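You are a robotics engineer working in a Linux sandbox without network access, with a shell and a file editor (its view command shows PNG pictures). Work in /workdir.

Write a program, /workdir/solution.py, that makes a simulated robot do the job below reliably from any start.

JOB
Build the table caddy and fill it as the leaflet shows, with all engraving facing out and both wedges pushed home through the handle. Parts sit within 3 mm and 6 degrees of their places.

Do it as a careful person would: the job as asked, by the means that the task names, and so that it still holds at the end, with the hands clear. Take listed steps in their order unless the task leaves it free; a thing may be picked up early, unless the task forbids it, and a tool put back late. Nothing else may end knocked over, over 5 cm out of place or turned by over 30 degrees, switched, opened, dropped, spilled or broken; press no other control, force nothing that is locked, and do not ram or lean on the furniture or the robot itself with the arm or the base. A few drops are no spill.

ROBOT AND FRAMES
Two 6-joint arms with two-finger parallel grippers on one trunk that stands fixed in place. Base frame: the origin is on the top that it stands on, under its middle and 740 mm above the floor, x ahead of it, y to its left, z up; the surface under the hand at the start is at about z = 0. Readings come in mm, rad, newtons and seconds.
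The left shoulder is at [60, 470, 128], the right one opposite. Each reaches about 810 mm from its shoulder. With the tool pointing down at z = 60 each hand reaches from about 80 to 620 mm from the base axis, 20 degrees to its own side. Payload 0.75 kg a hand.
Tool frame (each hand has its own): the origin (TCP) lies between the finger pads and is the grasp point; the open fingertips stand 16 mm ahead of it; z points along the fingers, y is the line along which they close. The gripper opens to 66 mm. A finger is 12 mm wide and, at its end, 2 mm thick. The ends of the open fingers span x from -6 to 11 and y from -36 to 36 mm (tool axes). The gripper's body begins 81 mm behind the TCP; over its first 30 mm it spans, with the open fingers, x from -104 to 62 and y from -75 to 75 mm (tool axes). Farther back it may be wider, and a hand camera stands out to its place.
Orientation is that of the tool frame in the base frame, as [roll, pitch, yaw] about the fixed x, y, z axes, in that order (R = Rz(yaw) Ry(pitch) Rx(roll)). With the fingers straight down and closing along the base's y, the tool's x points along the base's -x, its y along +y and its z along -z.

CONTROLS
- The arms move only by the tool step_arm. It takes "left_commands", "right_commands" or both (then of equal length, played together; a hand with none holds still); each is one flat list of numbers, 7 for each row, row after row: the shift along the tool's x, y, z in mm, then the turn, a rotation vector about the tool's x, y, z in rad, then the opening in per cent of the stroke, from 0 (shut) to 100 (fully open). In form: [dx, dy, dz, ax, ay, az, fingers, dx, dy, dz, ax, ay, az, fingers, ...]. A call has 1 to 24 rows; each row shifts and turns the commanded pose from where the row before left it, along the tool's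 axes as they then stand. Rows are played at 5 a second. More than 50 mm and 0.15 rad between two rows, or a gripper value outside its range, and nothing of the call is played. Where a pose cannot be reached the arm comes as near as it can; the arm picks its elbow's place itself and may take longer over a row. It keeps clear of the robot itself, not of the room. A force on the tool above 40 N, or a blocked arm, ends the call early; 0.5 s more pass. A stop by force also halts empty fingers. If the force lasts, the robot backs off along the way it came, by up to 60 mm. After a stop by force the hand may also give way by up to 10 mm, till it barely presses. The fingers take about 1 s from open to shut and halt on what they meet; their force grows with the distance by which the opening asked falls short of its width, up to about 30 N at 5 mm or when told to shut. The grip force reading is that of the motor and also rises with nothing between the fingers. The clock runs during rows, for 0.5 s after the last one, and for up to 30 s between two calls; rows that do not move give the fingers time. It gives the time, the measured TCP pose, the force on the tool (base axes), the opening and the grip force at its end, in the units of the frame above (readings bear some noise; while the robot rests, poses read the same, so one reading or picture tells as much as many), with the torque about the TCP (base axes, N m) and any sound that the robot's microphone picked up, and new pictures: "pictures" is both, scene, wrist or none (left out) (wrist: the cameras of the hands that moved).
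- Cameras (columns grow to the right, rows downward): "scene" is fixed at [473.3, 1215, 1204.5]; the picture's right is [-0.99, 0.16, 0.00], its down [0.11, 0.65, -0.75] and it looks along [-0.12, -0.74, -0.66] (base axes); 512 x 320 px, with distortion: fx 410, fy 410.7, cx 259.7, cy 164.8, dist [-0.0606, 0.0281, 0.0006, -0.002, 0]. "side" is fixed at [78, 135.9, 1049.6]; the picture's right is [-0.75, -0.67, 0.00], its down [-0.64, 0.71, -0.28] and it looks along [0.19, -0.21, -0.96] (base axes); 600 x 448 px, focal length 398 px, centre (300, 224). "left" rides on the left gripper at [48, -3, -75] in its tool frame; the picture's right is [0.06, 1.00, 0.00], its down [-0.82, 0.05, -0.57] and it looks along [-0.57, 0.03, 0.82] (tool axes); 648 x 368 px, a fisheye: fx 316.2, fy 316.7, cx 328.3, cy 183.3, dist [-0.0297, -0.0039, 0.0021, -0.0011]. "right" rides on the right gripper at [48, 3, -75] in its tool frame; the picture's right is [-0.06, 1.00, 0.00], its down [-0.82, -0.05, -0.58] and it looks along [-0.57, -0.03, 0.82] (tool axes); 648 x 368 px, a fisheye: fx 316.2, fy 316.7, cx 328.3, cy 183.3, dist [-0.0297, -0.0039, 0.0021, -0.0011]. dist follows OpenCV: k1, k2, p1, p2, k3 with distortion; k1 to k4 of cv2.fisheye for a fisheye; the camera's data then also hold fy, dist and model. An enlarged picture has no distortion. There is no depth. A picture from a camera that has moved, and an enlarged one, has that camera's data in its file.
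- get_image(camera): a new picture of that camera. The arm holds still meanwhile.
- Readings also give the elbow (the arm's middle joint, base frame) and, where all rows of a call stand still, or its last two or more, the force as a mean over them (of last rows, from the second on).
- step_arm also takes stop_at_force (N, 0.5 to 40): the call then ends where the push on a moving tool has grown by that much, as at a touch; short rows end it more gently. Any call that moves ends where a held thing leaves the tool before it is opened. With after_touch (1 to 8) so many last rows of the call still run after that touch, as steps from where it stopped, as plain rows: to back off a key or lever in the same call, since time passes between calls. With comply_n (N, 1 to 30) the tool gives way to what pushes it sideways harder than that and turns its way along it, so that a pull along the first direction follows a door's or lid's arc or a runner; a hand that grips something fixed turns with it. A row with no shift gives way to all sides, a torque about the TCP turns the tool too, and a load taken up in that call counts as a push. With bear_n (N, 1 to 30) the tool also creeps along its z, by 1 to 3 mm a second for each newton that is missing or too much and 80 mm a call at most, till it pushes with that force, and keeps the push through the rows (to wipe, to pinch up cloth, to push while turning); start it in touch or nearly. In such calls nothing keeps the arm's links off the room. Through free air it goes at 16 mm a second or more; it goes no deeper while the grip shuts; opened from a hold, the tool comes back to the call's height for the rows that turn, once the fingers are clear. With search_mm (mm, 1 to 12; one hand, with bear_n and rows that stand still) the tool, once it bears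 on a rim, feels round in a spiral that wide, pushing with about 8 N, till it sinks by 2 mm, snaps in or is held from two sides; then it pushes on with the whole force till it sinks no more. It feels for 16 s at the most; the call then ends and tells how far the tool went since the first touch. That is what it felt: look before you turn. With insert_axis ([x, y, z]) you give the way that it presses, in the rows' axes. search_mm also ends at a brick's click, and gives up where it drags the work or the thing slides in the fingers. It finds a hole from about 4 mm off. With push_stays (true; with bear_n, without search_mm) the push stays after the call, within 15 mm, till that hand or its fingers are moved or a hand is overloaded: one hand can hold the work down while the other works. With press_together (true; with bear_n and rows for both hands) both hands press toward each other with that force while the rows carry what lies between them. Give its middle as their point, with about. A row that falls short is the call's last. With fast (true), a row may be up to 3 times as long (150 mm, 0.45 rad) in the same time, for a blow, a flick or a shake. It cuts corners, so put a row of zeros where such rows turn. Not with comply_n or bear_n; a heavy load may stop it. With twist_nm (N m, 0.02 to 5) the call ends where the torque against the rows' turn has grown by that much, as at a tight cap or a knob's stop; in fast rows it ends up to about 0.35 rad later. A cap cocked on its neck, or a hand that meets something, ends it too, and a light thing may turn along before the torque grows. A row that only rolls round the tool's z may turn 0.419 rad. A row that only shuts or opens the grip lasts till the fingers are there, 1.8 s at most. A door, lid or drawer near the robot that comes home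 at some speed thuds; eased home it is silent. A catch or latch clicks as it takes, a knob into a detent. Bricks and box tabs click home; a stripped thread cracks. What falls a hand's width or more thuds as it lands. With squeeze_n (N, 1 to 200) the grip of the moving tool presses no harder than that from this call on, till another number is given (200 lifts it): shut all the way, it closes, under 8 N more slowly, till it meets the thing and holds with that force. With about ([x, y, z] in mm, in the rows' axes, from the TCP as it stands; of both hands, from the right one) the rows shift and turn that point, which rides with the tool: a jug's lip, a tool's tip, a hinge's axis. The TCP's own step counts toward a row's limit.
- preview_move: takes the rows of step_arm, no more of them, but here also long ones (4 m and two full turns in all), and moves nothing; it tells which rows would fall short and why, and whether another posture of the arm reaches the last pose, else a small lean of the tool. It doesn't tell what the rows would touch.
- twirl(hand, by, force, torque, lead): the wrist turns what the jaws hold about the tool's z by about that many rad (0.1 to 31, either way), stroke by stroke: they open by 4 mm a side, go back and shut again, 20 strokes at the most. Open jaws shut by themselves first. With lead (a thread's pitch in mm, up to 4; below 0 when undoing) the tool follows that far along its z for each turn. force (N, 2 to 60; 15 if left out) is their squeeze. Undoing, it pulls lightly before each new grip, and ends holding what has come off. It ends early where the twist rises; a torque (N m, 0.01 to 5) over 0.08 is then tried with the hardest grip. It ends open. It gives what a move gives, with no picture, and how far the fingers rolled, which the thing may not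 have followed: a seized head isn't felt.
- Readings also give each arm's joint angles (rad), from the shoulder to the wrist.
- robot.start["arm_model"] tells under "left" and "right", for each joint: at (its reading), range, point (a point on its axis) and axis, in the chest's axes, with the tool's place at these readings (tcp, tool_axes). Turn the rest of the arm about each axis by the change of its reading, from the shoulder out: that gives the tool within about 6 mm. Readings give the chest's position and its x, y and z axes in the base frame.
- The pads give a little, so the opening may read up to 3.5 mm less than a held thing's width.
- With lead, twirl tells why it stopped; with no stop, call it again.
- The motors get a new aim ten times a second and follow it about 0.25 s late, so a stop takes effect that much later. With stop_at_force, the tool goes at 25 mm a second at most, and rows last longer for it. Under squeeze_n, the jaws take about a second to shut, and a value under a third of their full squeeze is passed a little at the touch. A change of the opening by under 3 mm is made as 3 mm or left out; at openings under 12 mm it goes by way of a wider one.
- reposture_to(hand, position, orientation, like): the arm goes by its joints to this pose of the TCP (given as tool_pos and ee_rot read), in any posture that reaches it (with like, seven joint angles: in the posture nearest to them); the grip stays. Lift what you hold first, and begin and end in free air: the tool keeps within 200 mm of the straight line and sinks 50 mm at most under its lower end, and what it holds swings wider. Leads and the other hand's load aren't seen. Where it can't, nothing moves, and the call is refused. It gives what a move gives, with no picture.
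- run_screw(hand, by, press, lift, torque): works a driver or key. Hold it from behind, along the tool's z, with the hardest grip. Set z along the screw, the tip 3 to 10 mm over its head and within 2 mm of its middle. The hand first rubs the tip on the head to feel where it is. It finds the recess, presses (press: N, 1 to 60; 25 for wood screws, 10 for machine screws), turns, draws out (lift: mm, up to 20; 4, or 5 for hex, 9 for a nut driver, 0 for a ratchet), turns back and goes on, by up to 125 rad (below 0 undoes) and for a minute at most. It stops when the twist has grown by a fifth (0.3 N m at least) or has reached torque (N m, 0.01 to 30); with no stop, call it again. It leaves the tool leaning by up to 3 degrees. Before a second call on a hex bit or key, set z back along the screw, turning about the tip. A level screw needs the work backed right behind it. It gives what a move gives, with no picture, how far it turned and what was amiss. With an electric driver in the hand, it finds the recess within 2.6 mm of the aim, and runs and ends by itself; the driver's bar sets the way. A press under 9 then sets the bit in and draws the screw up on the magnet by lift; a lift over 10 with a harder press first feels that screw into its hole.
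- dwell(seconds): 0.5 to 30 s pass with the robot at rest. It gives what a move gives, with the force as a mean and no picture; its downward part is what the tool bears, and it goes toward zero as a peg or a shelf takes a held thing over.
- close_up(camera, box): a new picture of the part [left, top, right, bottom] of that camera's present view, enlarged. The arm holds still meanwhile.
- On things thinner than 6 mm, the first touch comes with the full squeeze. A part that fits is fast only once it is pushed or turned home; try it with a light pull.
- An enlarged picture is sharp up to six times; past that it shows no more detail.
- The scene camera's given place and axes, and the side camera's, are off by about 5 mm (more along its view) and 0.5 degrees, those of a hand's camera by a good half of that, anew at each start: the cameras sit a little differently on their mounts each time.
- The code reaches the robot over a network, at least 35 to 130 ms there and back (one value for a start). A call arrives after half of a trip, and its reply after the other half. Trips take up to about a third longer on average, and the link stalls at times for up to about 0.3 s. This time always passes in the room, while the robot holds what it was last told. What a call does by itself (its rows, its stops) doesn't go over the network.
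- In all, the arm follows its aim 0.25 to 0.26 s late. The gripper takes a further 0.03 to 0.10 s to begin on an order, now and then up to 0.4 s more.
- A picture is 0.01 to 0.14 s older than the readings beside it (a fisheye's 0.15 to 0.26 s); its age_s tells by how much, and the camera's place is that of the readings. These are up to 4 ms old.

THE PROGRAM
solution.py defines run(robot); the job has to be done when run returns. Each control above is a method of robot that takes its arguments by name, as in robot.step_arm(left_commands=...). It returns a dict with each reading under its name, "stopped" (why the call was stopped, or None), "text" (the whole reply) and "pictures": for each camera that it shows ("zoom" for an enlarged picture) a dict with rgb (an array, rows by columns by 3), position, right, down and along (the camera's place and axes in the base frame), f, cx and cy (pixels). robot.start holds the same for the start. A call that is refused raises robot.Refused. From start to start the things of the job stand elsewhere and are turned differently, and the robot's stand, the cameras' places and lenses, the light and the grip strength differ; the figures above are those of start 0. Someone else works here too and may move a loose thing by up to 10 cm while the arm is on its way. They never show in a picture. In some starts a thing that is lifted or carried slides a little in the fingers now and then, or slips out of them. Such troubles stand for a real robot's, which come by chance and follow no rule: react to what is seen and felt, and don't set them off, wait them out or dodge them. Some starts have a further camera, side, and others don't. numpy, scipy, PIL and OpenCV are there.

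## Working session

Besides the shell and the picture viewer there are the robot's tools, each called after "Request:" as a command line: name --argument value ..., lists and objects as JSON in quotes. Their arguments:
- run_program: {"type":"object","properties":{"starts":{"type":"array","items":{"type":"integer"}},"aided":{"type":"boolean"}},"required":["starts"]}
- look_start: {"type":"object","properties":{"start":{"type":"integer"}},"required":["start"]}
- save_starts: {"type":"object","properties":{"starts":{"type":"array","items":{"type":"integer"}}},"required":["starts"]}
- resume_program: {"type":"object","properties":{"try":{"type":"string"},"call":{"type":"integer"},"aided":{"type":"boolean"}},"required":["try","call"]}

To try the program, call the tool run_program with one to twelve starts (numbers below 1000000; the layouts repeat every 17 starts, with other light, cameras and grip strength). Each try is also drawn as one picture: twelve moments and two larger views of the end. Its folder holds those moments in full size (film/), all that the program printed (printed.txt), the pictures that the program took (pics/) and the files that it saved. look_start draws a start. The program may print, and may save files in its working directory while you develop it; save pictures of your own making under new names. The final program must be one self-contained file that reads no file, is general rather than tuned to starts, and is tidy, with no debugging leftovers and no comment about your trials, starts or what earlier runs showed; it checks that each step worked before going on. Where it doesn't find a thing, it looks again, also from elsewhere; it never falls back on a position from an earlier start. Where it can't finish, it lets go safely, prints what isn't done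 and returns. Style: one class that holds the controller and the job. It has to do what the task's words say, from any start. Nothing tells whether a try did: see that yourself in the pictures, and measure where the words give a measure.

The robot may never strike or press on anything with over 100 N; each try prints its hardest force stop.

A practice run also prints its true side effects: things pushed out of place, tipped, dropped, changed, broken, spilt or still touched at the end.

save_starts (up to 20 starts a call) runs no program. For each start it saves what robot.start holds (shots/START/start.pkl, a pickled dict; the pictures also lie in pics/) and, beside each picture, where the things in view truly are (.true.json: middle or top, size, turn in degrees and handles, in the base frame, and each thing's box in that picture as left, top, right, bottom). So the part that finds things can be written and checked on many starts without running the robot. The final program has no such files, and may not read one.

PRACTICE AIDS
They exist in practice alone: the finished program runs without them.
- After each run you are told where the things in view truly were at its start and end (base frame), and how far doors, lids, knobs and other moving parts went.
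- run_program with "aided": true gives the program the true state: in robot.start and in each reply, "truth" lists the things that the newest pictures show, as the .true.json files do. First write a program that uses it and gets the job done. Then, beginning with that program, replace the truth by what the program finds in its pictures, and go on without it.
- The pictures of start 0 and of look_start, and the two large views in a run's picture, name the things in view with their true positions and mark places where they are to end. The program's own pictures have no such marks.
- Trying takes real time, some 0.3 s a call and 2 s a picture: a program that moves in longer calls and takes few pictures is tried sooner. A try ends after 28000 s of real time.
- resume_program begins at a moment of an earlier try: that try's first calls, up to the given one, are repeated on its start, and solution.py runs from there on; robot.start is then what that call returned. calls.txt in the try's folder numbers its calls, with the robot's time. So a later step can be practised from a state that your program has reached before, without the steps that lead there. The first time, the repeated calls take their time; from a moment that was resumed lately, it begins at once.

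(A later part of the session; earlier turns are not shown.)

```bash
cd /workdir && ls && cat kin.py xlib.py vis.py
```

```text
__pycache__
dump.py
kin.py
meas1.py
meas2.py
meas3.py
mont.py
pics
runs
shots
solution.py
start0
tools_cmp.py
tools_tab.py
v
vis.py
xlib.py
import numpy as np
from scipy.spatial.transform import Rotation as Rot
def rot(v): return Rot.from_rotvec(v).as_matrix()
def rotvec(R): return Rot.from_matrix(R).as_rotvec()
def pose(R=None,p=(0,0,0)):
    T=np.eye(4); T[:3,3]=p
    if R is not None: T[:3,:3]=R
    return T
def inv(T): return pose(T[:3,:3].T,-T[:3,:3].T@T[:3,3])
J6=[0,1,3,4,5,6]
class Arm:
    def __init__(s,start,h):
        m=start['arm_model'][h]; C=pose(np.array(start['chest axes']).T,start['chest position'])
        s.q0=np.array(m['at'])[J6]; s.range=np.array(m['range'])[J6]
        s.pt=np.array(m['point'])[J6]@C[:3,:3].T+C[:3,3]; s.ax=np.array(m['axis'])[J6]@C[:3,:3].T
        s.ax/=np.linalg.norm(s.ax,axis=1)[:,None]
        s.T0=C@pose(Rot.from_matrix(np.array(m['tool_axes']).T).as_matrix(),m['tcp'])
    def fk(s,q,jac=False):
        T=np.eye(4); ax=[];pt=[]
        for a,p,d in zip(s.ax,s.pt,q-s.q0):
            ax.append(T[:3,:3]@a); pt.append(T[:3,:3]@p+T[:3,3])
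            R=rot(a*d); T=T@pose(R,p-R@p)
        T=T@s.T0
        if not jac: return T
        ax=np.array(ax);pt=np.array(pt)
        return T,np.vstack([np.cross(ax,T[:3,3]-pt).T,ax.T])
    def ik(s,T,q):
        q=np.array(q,float)
        for i in range(60):
            A,J=s.fk(q,True); e=np.r_[T[:3,3]-A[:3,3],200*rotvec(T[:3,:3]@A[:3,:3].T)]
            if np.abs(e).max()<1e-3: break
            J[3:]*=200; d=np.linalg.solve(J.T@J+np.eye(6)*4,J.T@e)
            q+=d*min(1,0.3/np.abs(d).max())
        return q,np.abs(e).max()
import numpy as np, cv2, pickle, time
from kin import *
DOWN=np.diag([-1.,1,-1])
def rz(d): return Rot.from_euler('z',d,degrees=True).as_matrix()
def ry(d): return Rot.from_euler('y',d,degrees=True).as_matrix()
def rx(d): return Rot.from_euler('x',d,degrees=True).as_matrix()
np.set_printoptions(precision=2,suppress=True,linewidth=170)
class X:
    def __init__(s,robot):
        s.r=robot; s.st=robot.start; s.log=[]; H=('left','right')
        s.arm={h:Arm(s.st,h) for h in H}
        s.cmd={h:s.pose(h) for h in H}
        s.q={h:s.arm[h].ik(s.cmd[h],s.joints(h))[0] for h in H}
        s.op={h:100 if s.st[h+'_opening']>60 else 0 for h in H}; s.quiet=False
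    def joints(s,h): return np.array(s.st[h+'_joint angles'])[J6]
    def pose(s,h): return pose(Rot.from_euler('xyz',s.st[h+'_ee_rot']).as_matrix(),s.st[h+'_tool_pos'])
    def play(s,h,Ts,hold=0,**kw):
        rows=[];A=s.cmd[h];q=s.q[h]
        for T in Ts:
            q,e=s.arm[h].ik(T,q); r=s.arm[h].range
            if e>0.1 or (q<r[:,0]).any() or (q>r[:,1]).any(): raise RuntimeError(f'unreachable {h} {T} {q} {e}')
            D=inv(A)@T; rows.append([*D[:3,3],*rotvec(D[:3,:3]),s.op[h]]); A=T
        rows+=[[0]*6+[s.op[h]]]*hold
        s.cmd[h]=A; s.q[h]=q
        for i in range(0,len(rows),24):
            s.st=s.r.step_arm(**{h+'_commands':[float(x) for r in rows[i:i+24] for x in r]},**kw)
            if 'short' in s.st['text']: print(s.st['text'][:400])
            if s.st['stopped']:
                print('STOPPED',s.st['stopped']); s.cmd[h]=s.pose(h); s.q[h]=s.joints(h); break
    def go(s,h,p=None,R=None,op=None,v=40,hold=0,**kw):
        T0=s.cmd[h]; p0,R0=T0[:3,3],T0[:3,:3]
        p=p0 if p is None else np.array(p,float)
        if R is None: R=R0
        if op is not None: s.op[h]=op
        rv=rotvec(R0.T@R)
        n=int(max(np.linalg.norm(p-p0)/v,np.linalg.norm(rv)/0.12))+1
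        s.play(h,[pose(R0@rot(rv*i/n),p0+(p-p0)*i/n) for i in range(1,n+1)],hold,**kw)
        Q=s.pose(h)
        if not s.quiet: print(h,'cmd',p,'err',Q[:3,3]-p,np.degrees(rotvec(Q[:3,:3]@R.T)),'F',s.st[h+'_wrist_force'],'op',s.st[h+'_opening'],s.st[h+'_gripper_force'],'t',s.st['time'])
        return s.st
    def shot(s,cam,tag,box=None):
        r=s.r.get_image(camera=cam) if box is None else s.r.close_up(camera=cam,box=[float(b) for b in box])
        p=dict(r['pictures'][cam if box is None else 'zoom']); p['tag']=tag; p['cam']=cam; p['box']=box
        p['state']={k:v for k,v in s.st.items() if k not in('pictures','text')}
        p['cmd']=dict(s.cmd); p['qcmd']=dict(s.q)
        p['truth']=r.get('truth')
        s.log.append(p); return p
    def save(s): pickle.dump(s.log,open('log.pkl','wb'))
import numpy as np, cv2
from kin import *

def skew(v): return np.array([[0,-v[2],v[1]],[v[2],0,-v[0]],[-v[1],v[0],0.]])
def apply(T,P): return P@T[:3,:3].T+T[:3,3]
def bump(T,d): return T@pose(rot(d[3:]),d[:3])
def gap(A,B):
    D=inv(A)@B; return np.r_[D[:3,3],rotvec(D[:3,:3])]
def adjoint(T):
    R=T[:3,:3]; return np.block([[R,skew(T[:3,3])@R],[np.zeros((3,3)),R]])

def arc(x,y,r,a,b,n=7):
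    t=np.radians(np.linspace(a,b,n)); return list(zip(x+r*np.cos(t),y+r*np.sin(t)))
def slot(x,y,w,h): return [(x-w/2,y-h/2),(x+w/2,y-h/2),(x+w/2,y+h/2),(x-w/2,y+h/2)]
def hole(x,y,d): return arc(x,y,d/2,0,350,36)
def board(w,h,r): return arc(w-r,h-r,r,0,90)+arc(r-w,h-r,r,90,180)+arc(r-w,r-h,r,180,270)+arc(w-r,r-h,r,270,360)
def mirrored(half): return half+[(-x,y) for x,y in half[::-1]]
def tab(x,w,y,h):
    s=np.sign(h); return [(x+s*w/2,y),(x+s*w/2,y+h-2*s),(x+s*(w/2-1.1),y+h),(x-s*(w/2-1.1),y+h),(x-s*w/2,y+h-2*s),(x-s*w/2,y)]

THICK=5.7
class Plate:
    def __init__(s,outline,holes=(),step=2.5):
        loops=[np.array(outline,float)]+[np.array(h,float)[::-1] for h in holes]
        s.lo=loops[0].min(0)-5; s.hi=loops[0].max(0)+5
        m=np.zeros(((s.hi-s.lo)*2).astype(int)[::-1]+1,np.uint8)
        cv2.fillPoly(m,[np.round((l-s.lo)*32).astype(np.int32) for l in loops],1,shift=4)
        s.depth=(cv2.distanceTransform(m,cv2.DIST_L2,3)-cv2.distanceTransform(1-m,cv2.DIST_L2,3))/2
        P,N,I=[],[],[]
        for k,l in enumerate(loops):
            for a,b in zip(l,np.roll(l,-1,0)):
                L=np.linalg.norm(b-a)
                if L<1.2: continue
                n=max(1,int(L/step)); t=(np.arange(n)+.5)/n
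                P+=list(a+t[:,None]*(b-a)); N+=[np.array([b[1]-a[1],a[0]-b[0]])/L]*n; I+=[(k,*a,*b)]*n
        s.P,s.N,s.I=np.array(P),np.array(N),np.array(I)
    def inside(s,xy):
        ij=np.round((xy-s.lo)*2).astype(int); ij=np.clip(ij,0,np.array(s.depth.shape[::-1])-1)
        return s.depth[ij[:,1],ij[:,0]]
    def hides(s,eye,P,margin):
        out=np.zeros(len(P),bool)
        for z in (-THICK/2,0,THICK/2):
            d=P-eye; t=(z-eye[2])/np.where(np.abs(d[:,2])<1e-9,1e-9,d[:,2])
            out|=(t>0)&(t<1-0.5/np.linalg.norm(d,axis=1))&(s.inside(eye[:2]+t[:,None]*d[:,:2])>-margin)
        return out
    def edges(s,eye):
        side=np.sign(eye[2])*THICK/2; n=len(s.P)
        N=np.c_[s.N,np.zeros(n)]; T=np.c_[-s.N[:,1],s.N[:,0],np.zeros(n)]
        face=np.c_[s.P,np.full(n,side)]; back=np.c_[s.P,np.full(n,-side)]
        seen=np.einsum('ij,ij->i',eye-back,N)>0
        t=(side-eye[2])/(back[:,2]-eye[2])
        seen&=s.inside(eye[:2]+t[:,None]*(back[:,:2]-eye[:2]))<-0.6
        return face,back,N,T,seen

BASE=Plate(board(106,66,5),[slot(x,y,24.5,6.15) for x in(-55,55) for y in(-56,0,56)]+[slot(x,y,6.15,18.5) for x in(-96,96) for y in(-35,35)])
DECK=Plate(board(106,66,5),[slot(x,y,6.3,14.7) for x in(-96,96) for y in(-35,35)]+[slot(0,0,100.4,6.4),slot(0,-47,56.5,6.7)]+[hole(x,-28,36.3) for x in(-66,66)]+[hole(x,28.5,44.3) for x in(-66,66)]+[hole(0,37,29)])
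HANDLE=Plate(mirrored(tab(55,24,0,-8)+[(92.6,0),(92.6,50),(50,50)]+arc(36,109,14,0,90)+[(37,123),(36,125)]),[arc(25,96,11,-90,90,9)+arc(-25,96,11,90,270,9)]+[slot(x,62.5,6.3,13.6) for x in(-24,24)])
LONG=Plate(mirrored(tab(55,24,0,-8)+[(92.6,0),(92.6,50)]))
END=Plate(mirrored(tab(35,18,0,-8)+[(58.85,0),(58.85,50)]+tab(35,14,50,6)))

class View:
    def __init__(s,pic):
        s.rgb=pic['rgb']; s.model=pic.get('model'); s.k=pic.get('dist')
        s.f=np.array([pic['f'],pic.get('fy',pic['f'])]); s.c=np.array([pic['cx'],pic['cy']])
        s.read=pose(Rot.from_matrix(np.array([pic['right'],pic['down'],pic['along']]).T).as_matrix(),pic['position'])
        f=s.rgb.astype(np.float32)
        s.wood=cv2.GaussianBlur(f[...,0]-0.6*f[...,2],(0,0),0.7); s.light=cv2.GaussianBlur(f.mean(2),(0,0),0.7)
    def project(s,P):
        x,y,z=P[...,0],P[...,1],P[...,2]
        if s.model=='fisheye':
            r=np.hypot(x,y)+1e-9; t=np.arctan2(r,z); t2=t*t; k=s.k
            g=t*(1+t2*(k[0]+t2*(k[1]+t2*(k[2]+t2*k[3]))))/r; u,v=x*g,y*g
        else:
            z=np.maximum(z,1e-3); u,v=x/z,y/z
            if s.model=='radial':
                k=s.k; r2=np.minimum(u*u+v*v,4); g=1+r2*(k[0]+r2*(k[1]+r2*k[4]))
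                u,v=u*g+2*k[2]*u*v+k[3]*(r2+2*u*u),v*g+k[2]*(r2+2*v*v)+2*k[3]*u*v
        return np.stack([u,v],-1)*s.f+s.c+OFF
    def slope(s,P):
        p=s.project(P); return p,np.stack([(s.project(P+d)-p)*100 for d in np.eye(3)*.01],-1)
OFF=0.0
def sample(img,p):
    sh=p.shape[:-1]; p=p.reshape(-1,sh[-1],2).astype(np.float32)
    return cv2.remap(img,p[...,0],p[...,1],cv2.INTER_LINEAR,borderMode=cv2.BORDER_REPLICATE).reshape(sh)
```

```bash
cd /workdir && cat solution.py && cat mont.py dump.py && ls runs && ls start0 start0/pics && nproc && python3 -c "import cv2, scipy, numpy; print(cv2.__version__, scipy.__version__, numpy.__version__)"; python3 -c "import numba" ; which gcc g++ cc
```

```text
import sys,os
sys.path.insert(0,'/workdir')
from xlib import *
def run(robot):
  x=X(robot); x.quiet=True
  rng=np.random.default_rng(1)
  T={t['name']:t for t in robot.start['truth']}
  print(T.get('caddy base'),T.get('caddy deck'))
  try:
    x.go('right',[300,-400,300],DOWN)
    x.go('left',[300,520,200],DOWN)
    for h in ('left','right'):
      if h=='right': x.go('left',[300,400,300],DOWN); x.go('right',[130,-150,230],rz(60)@DOWN)
      for op in (100,60,35,10):
        x.go(h,op=op,hold=4); x.shot(h,f'f{h}{op}'); x.shot(h,f'z{h}{op}',[150,60,500,300])
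      x.go(h,op=100)
      sg=1 if h=='left' else -1
      c=np.array((T['caddy base'] if sg>0 else T['caddy deck'])['centre'],float)
      sh=np.array([60,470*sg,0]); az=np.degrees(np.arctan2(*(c-sh)[1::-1]))
      x.go(h,[250,250*sg,300],rz(az)@DOWN)
      k=0
      for tilt,yaw,d in ((20,0,200),(10,0,170),(10,0,171),(0,0,160),(10,40,170),(10,80,170),(10,130,170),(10,40,170),(10,-40,170),(10,-90,170),(10,-130,170),(10,-40,170),(30,0,200),(45,0,220),(30,0,200),(10,0,170)):
        R=rz(az)@ry(-tilt)@rz(yaw)@DOWN
        p=c-d*R[:,2]+R[:,0]*15
        try: x.go(h,p,R,hold=1)
        except RuntimeError as e: print('skip',tilt,yaw); continue
        x.shot(h,f'v{h}{k}'); k+=1
      x.go(h,[250,250*sg,300],rz(az)@DOWN)
  finally:
    x.save()
import sys,cv2,numpy as np
def mont(files,cols,out,scale=1.0,labels=True):
    ims=[cv2.imread(f) if isinstance(f,str) else f for f in files]
    ims=[cv2.resize(i,None,fx=scale,fy=scale,interpolation=cv2.INTER_CUBIC if scale>1 else cv2.INTER_AREA) for i in ims]
    h=max(i.shape[0] for i in ims); w=max(i.shape[1] for i in ims)
    rows=(len(ims)+cols-1)//cols
    M=np.zeros((rows*h,cols*w,3),np.uint8)
    for k,i in enumerate(ims):
        r,c=divmod(k,cols); M[r*h:r*h+i.shape[0],c*w:c*w+i.shape[1]]=i
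        if labels and isinstance(files[k],str): cv2.putText(M,files[k][-28:],(c*w+3,r*h+12),0,0.4,(0,255,255),1)
    cv2.imwrite(out,M)
if __name__=='__main__':
    mont(sys.argv[4:],int(sys.argv[2]),sys.argv[1],float(sys.argv[3]))
import pickle,sys,cv2
from mont import mont
L=pickle.load(open(sys.argv[1]+'/log.pkl','rb'))
tags=sys.argv[4:]
if not tags: print([p['tag'] for p in L])
else:
    ims=[]
    for t in tags:
        for p in L:
            if p['tag']==t:
                im=p['rgb'][...,::-1].copy(); cv2.putText(im,t,(3,12),0,0.4,(0,255,255),1); ims.append(im)
    mont(ims,int(sys.argv[2]),'v/a.png',float(sys.argv[3]))
002_start13
003_start13
005_start13
006_start13
007_start13
008_start0
008_start1
008_start2
008_start3
009_start1
009_start24
009_start28
009_start4
start0:
pics

start0/pics:
000_left.json
000_left.png
000_right.json
000_right.png
000_scene.json
000_scene.png
000_side.json
000_side.png
2
4.12.0 1.16.1 2.3.5Traceback (most recent call last):
  File "<string>", line 1, in <module>
    import numba
ModuleNotFoundError: No module named 'numba'
which: no gcc in (/usr/local/sbin:/usr/local/bin:/usr/sbin:/usr/bin:/sbin:/bin)
which: no g++ in (/usr/local/sbin:/usr/local/bin:/usr/sbin:/usr/bin:/sbin:/bin)
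which: no cc in (/usr/local/sbin:/usr/local/bin:/usr/sbin:/usr/bin:/sbin:/bin)
```

View /workdir/start0/pics/000_side.png

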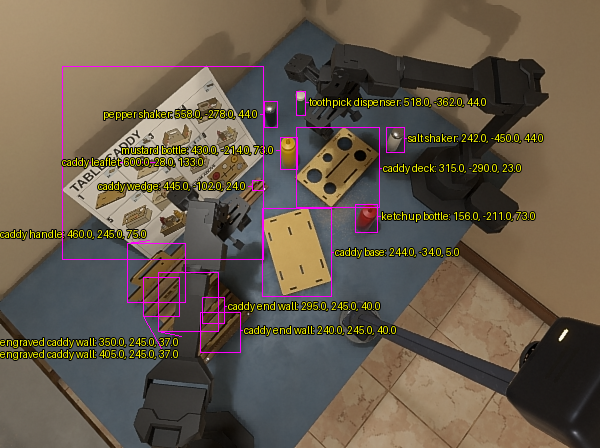

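View /workdir/start0/pics/000_scene.png

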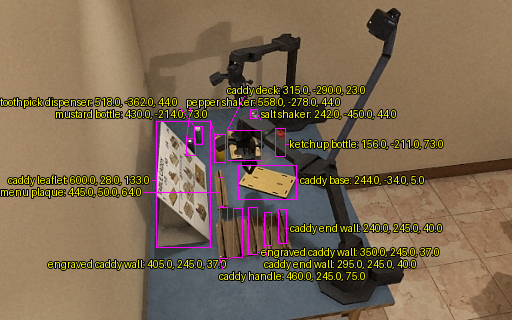

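```bash
cd /workdir && python3 dump.py runs/009_start4 3 0.8 fleft100 fleft35 fleft10 vleft0 vleft3 vleft6 vleft12 vright0 vright3 && cat shots/0/pics/*side.true.json | head -c 6000
```

```text
{"time_s": 0.0, "things": [{"name": "caddy base", "centre": [244.0, -34.0, 5.0], "size": [212.0, 132.0, 10.0], "yaw": 148.0, "tilt": 0, "foot_top_z": [0.0, 11.0], "box": [262, 208, 331, 296]}, {"name": "caddy end wall", "centre": [240.0, 245.0, 40.0], "size": [118.0, 64.0, 6.0], "yaw": -90.0, "tilt": 90, "foot_top_z": [8.0, 72.0], "box": [200, 312, 240, 352]}, {"name": "engraved caddy wall", "centre": [350.0, 245.0, 37.0], "size": [185.0, 58.0, 6.0], "yaw": -90.0, "tilt": 90, "foot_top_z": [8.0, 66.0], "box": [158, 272, 218, 331]}, {"name": "caddy end wall", "centre": [295.0, 245.0, 40.0], "size": [118.0, 64.0, 6.0], "yaw": -90.0, "tilt": 90, "foot_top_z": [8.0, 72.0], "box": [202, 297, 224, 323]}, {"name": "engraved caddy wall", "centre": [405.0, 245.0, 37.0], "size": [185.0, 58.0, 6.0], "yaw": -90.0, "tilt": 90, "foot_top_z": [8.0, 66.0], "box": [143, 277, 179, 316]}, {"name": "caddy handle", "centre": [460.0, 245.0, 75.0], "size": [185.0, 133.0, 6.0], "yaw": -90.0, "tilt": 90, "foot_top_z": [8.0, 141.0], "box": [127, 243, 185, 302]}, {"name": "ketchup bottle", "centre": [156.0, -211.0, 73.0], "size": [42.0, 42.0, 146.0], "yaw": -103.0, "tilt": 0, "foot_top_z": [0.0, 146.0], "box": [355, 204, 377, 232]}, {"name": "mustard bottle", "centre": [430.0, -214.0, 73.0], "size": [42.0, 42.0, 146.0], "yaw": -83.0, "tilt": 0, "foot_top_z": [0.0, 146.0], "box": [280, 137, 297, 169]}, {"name": "salt shaker", "centre": [242.0, -450.0, 44.0], "size": [34.0, 34.0, 88.0], "yaw": 36.0, "tilt": 0, "foot_top_z": [0.0, 88.0], "box": [386, 127, 404, 152]}, {"name": "pepper shaker", "centre": [558.0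, -278.0, 44.0], "size": [34.0, 34.0, 88.0], "yaw": 161.0, "tilt": 0, "foot_top_z": [0.0, 88.0], "box": [264, 101, 277, 127]}, {"name": "toothpick dispenser", "centre": [518.0, -362.0, 44.0], "size": [27.0, 27.0, 87.0], "yaw": -139.0, "tilt": 0, "foot_top_z": [0.0, 87.0], "box": [296, 91, 305, 115]}, {"name": "caddy deck", "centre": [315.0, -290.0, 23.0], "size": [212.0, 132.0, 6.0], "yaw": -90.0, "tilt": 0, "foot_top_z": [20.0, 26.0], "box": [296, 127, 379, 207]}, {"name": "caddy wedge", "centre": [445.0, -102.0, 24.0], "size": [36.0, 32.0, 6.0], "yaw": -90.0, "tilt": 90, "foot_top_z": [8.0, 40.0], "box": [252, 180, 263, 190]}, {"name": "menu plaque", "centre": [445.0, 50.0, 64.0], "size": [55.0, 112.0, 6.0], "yaw": -90.0, "tilt": 90, "foot_top_z": [8.0, 120.0]}, {"name": "caddy leaflet", "centre": [600.0, 28.0, 133.0], "size": [420.0, 193.0, 265.0], "yaw": -91.0, "tilt": 0, "foot_top_z": [0.0, 265.0], "box": [62, 66, 263, 259]}]}
```

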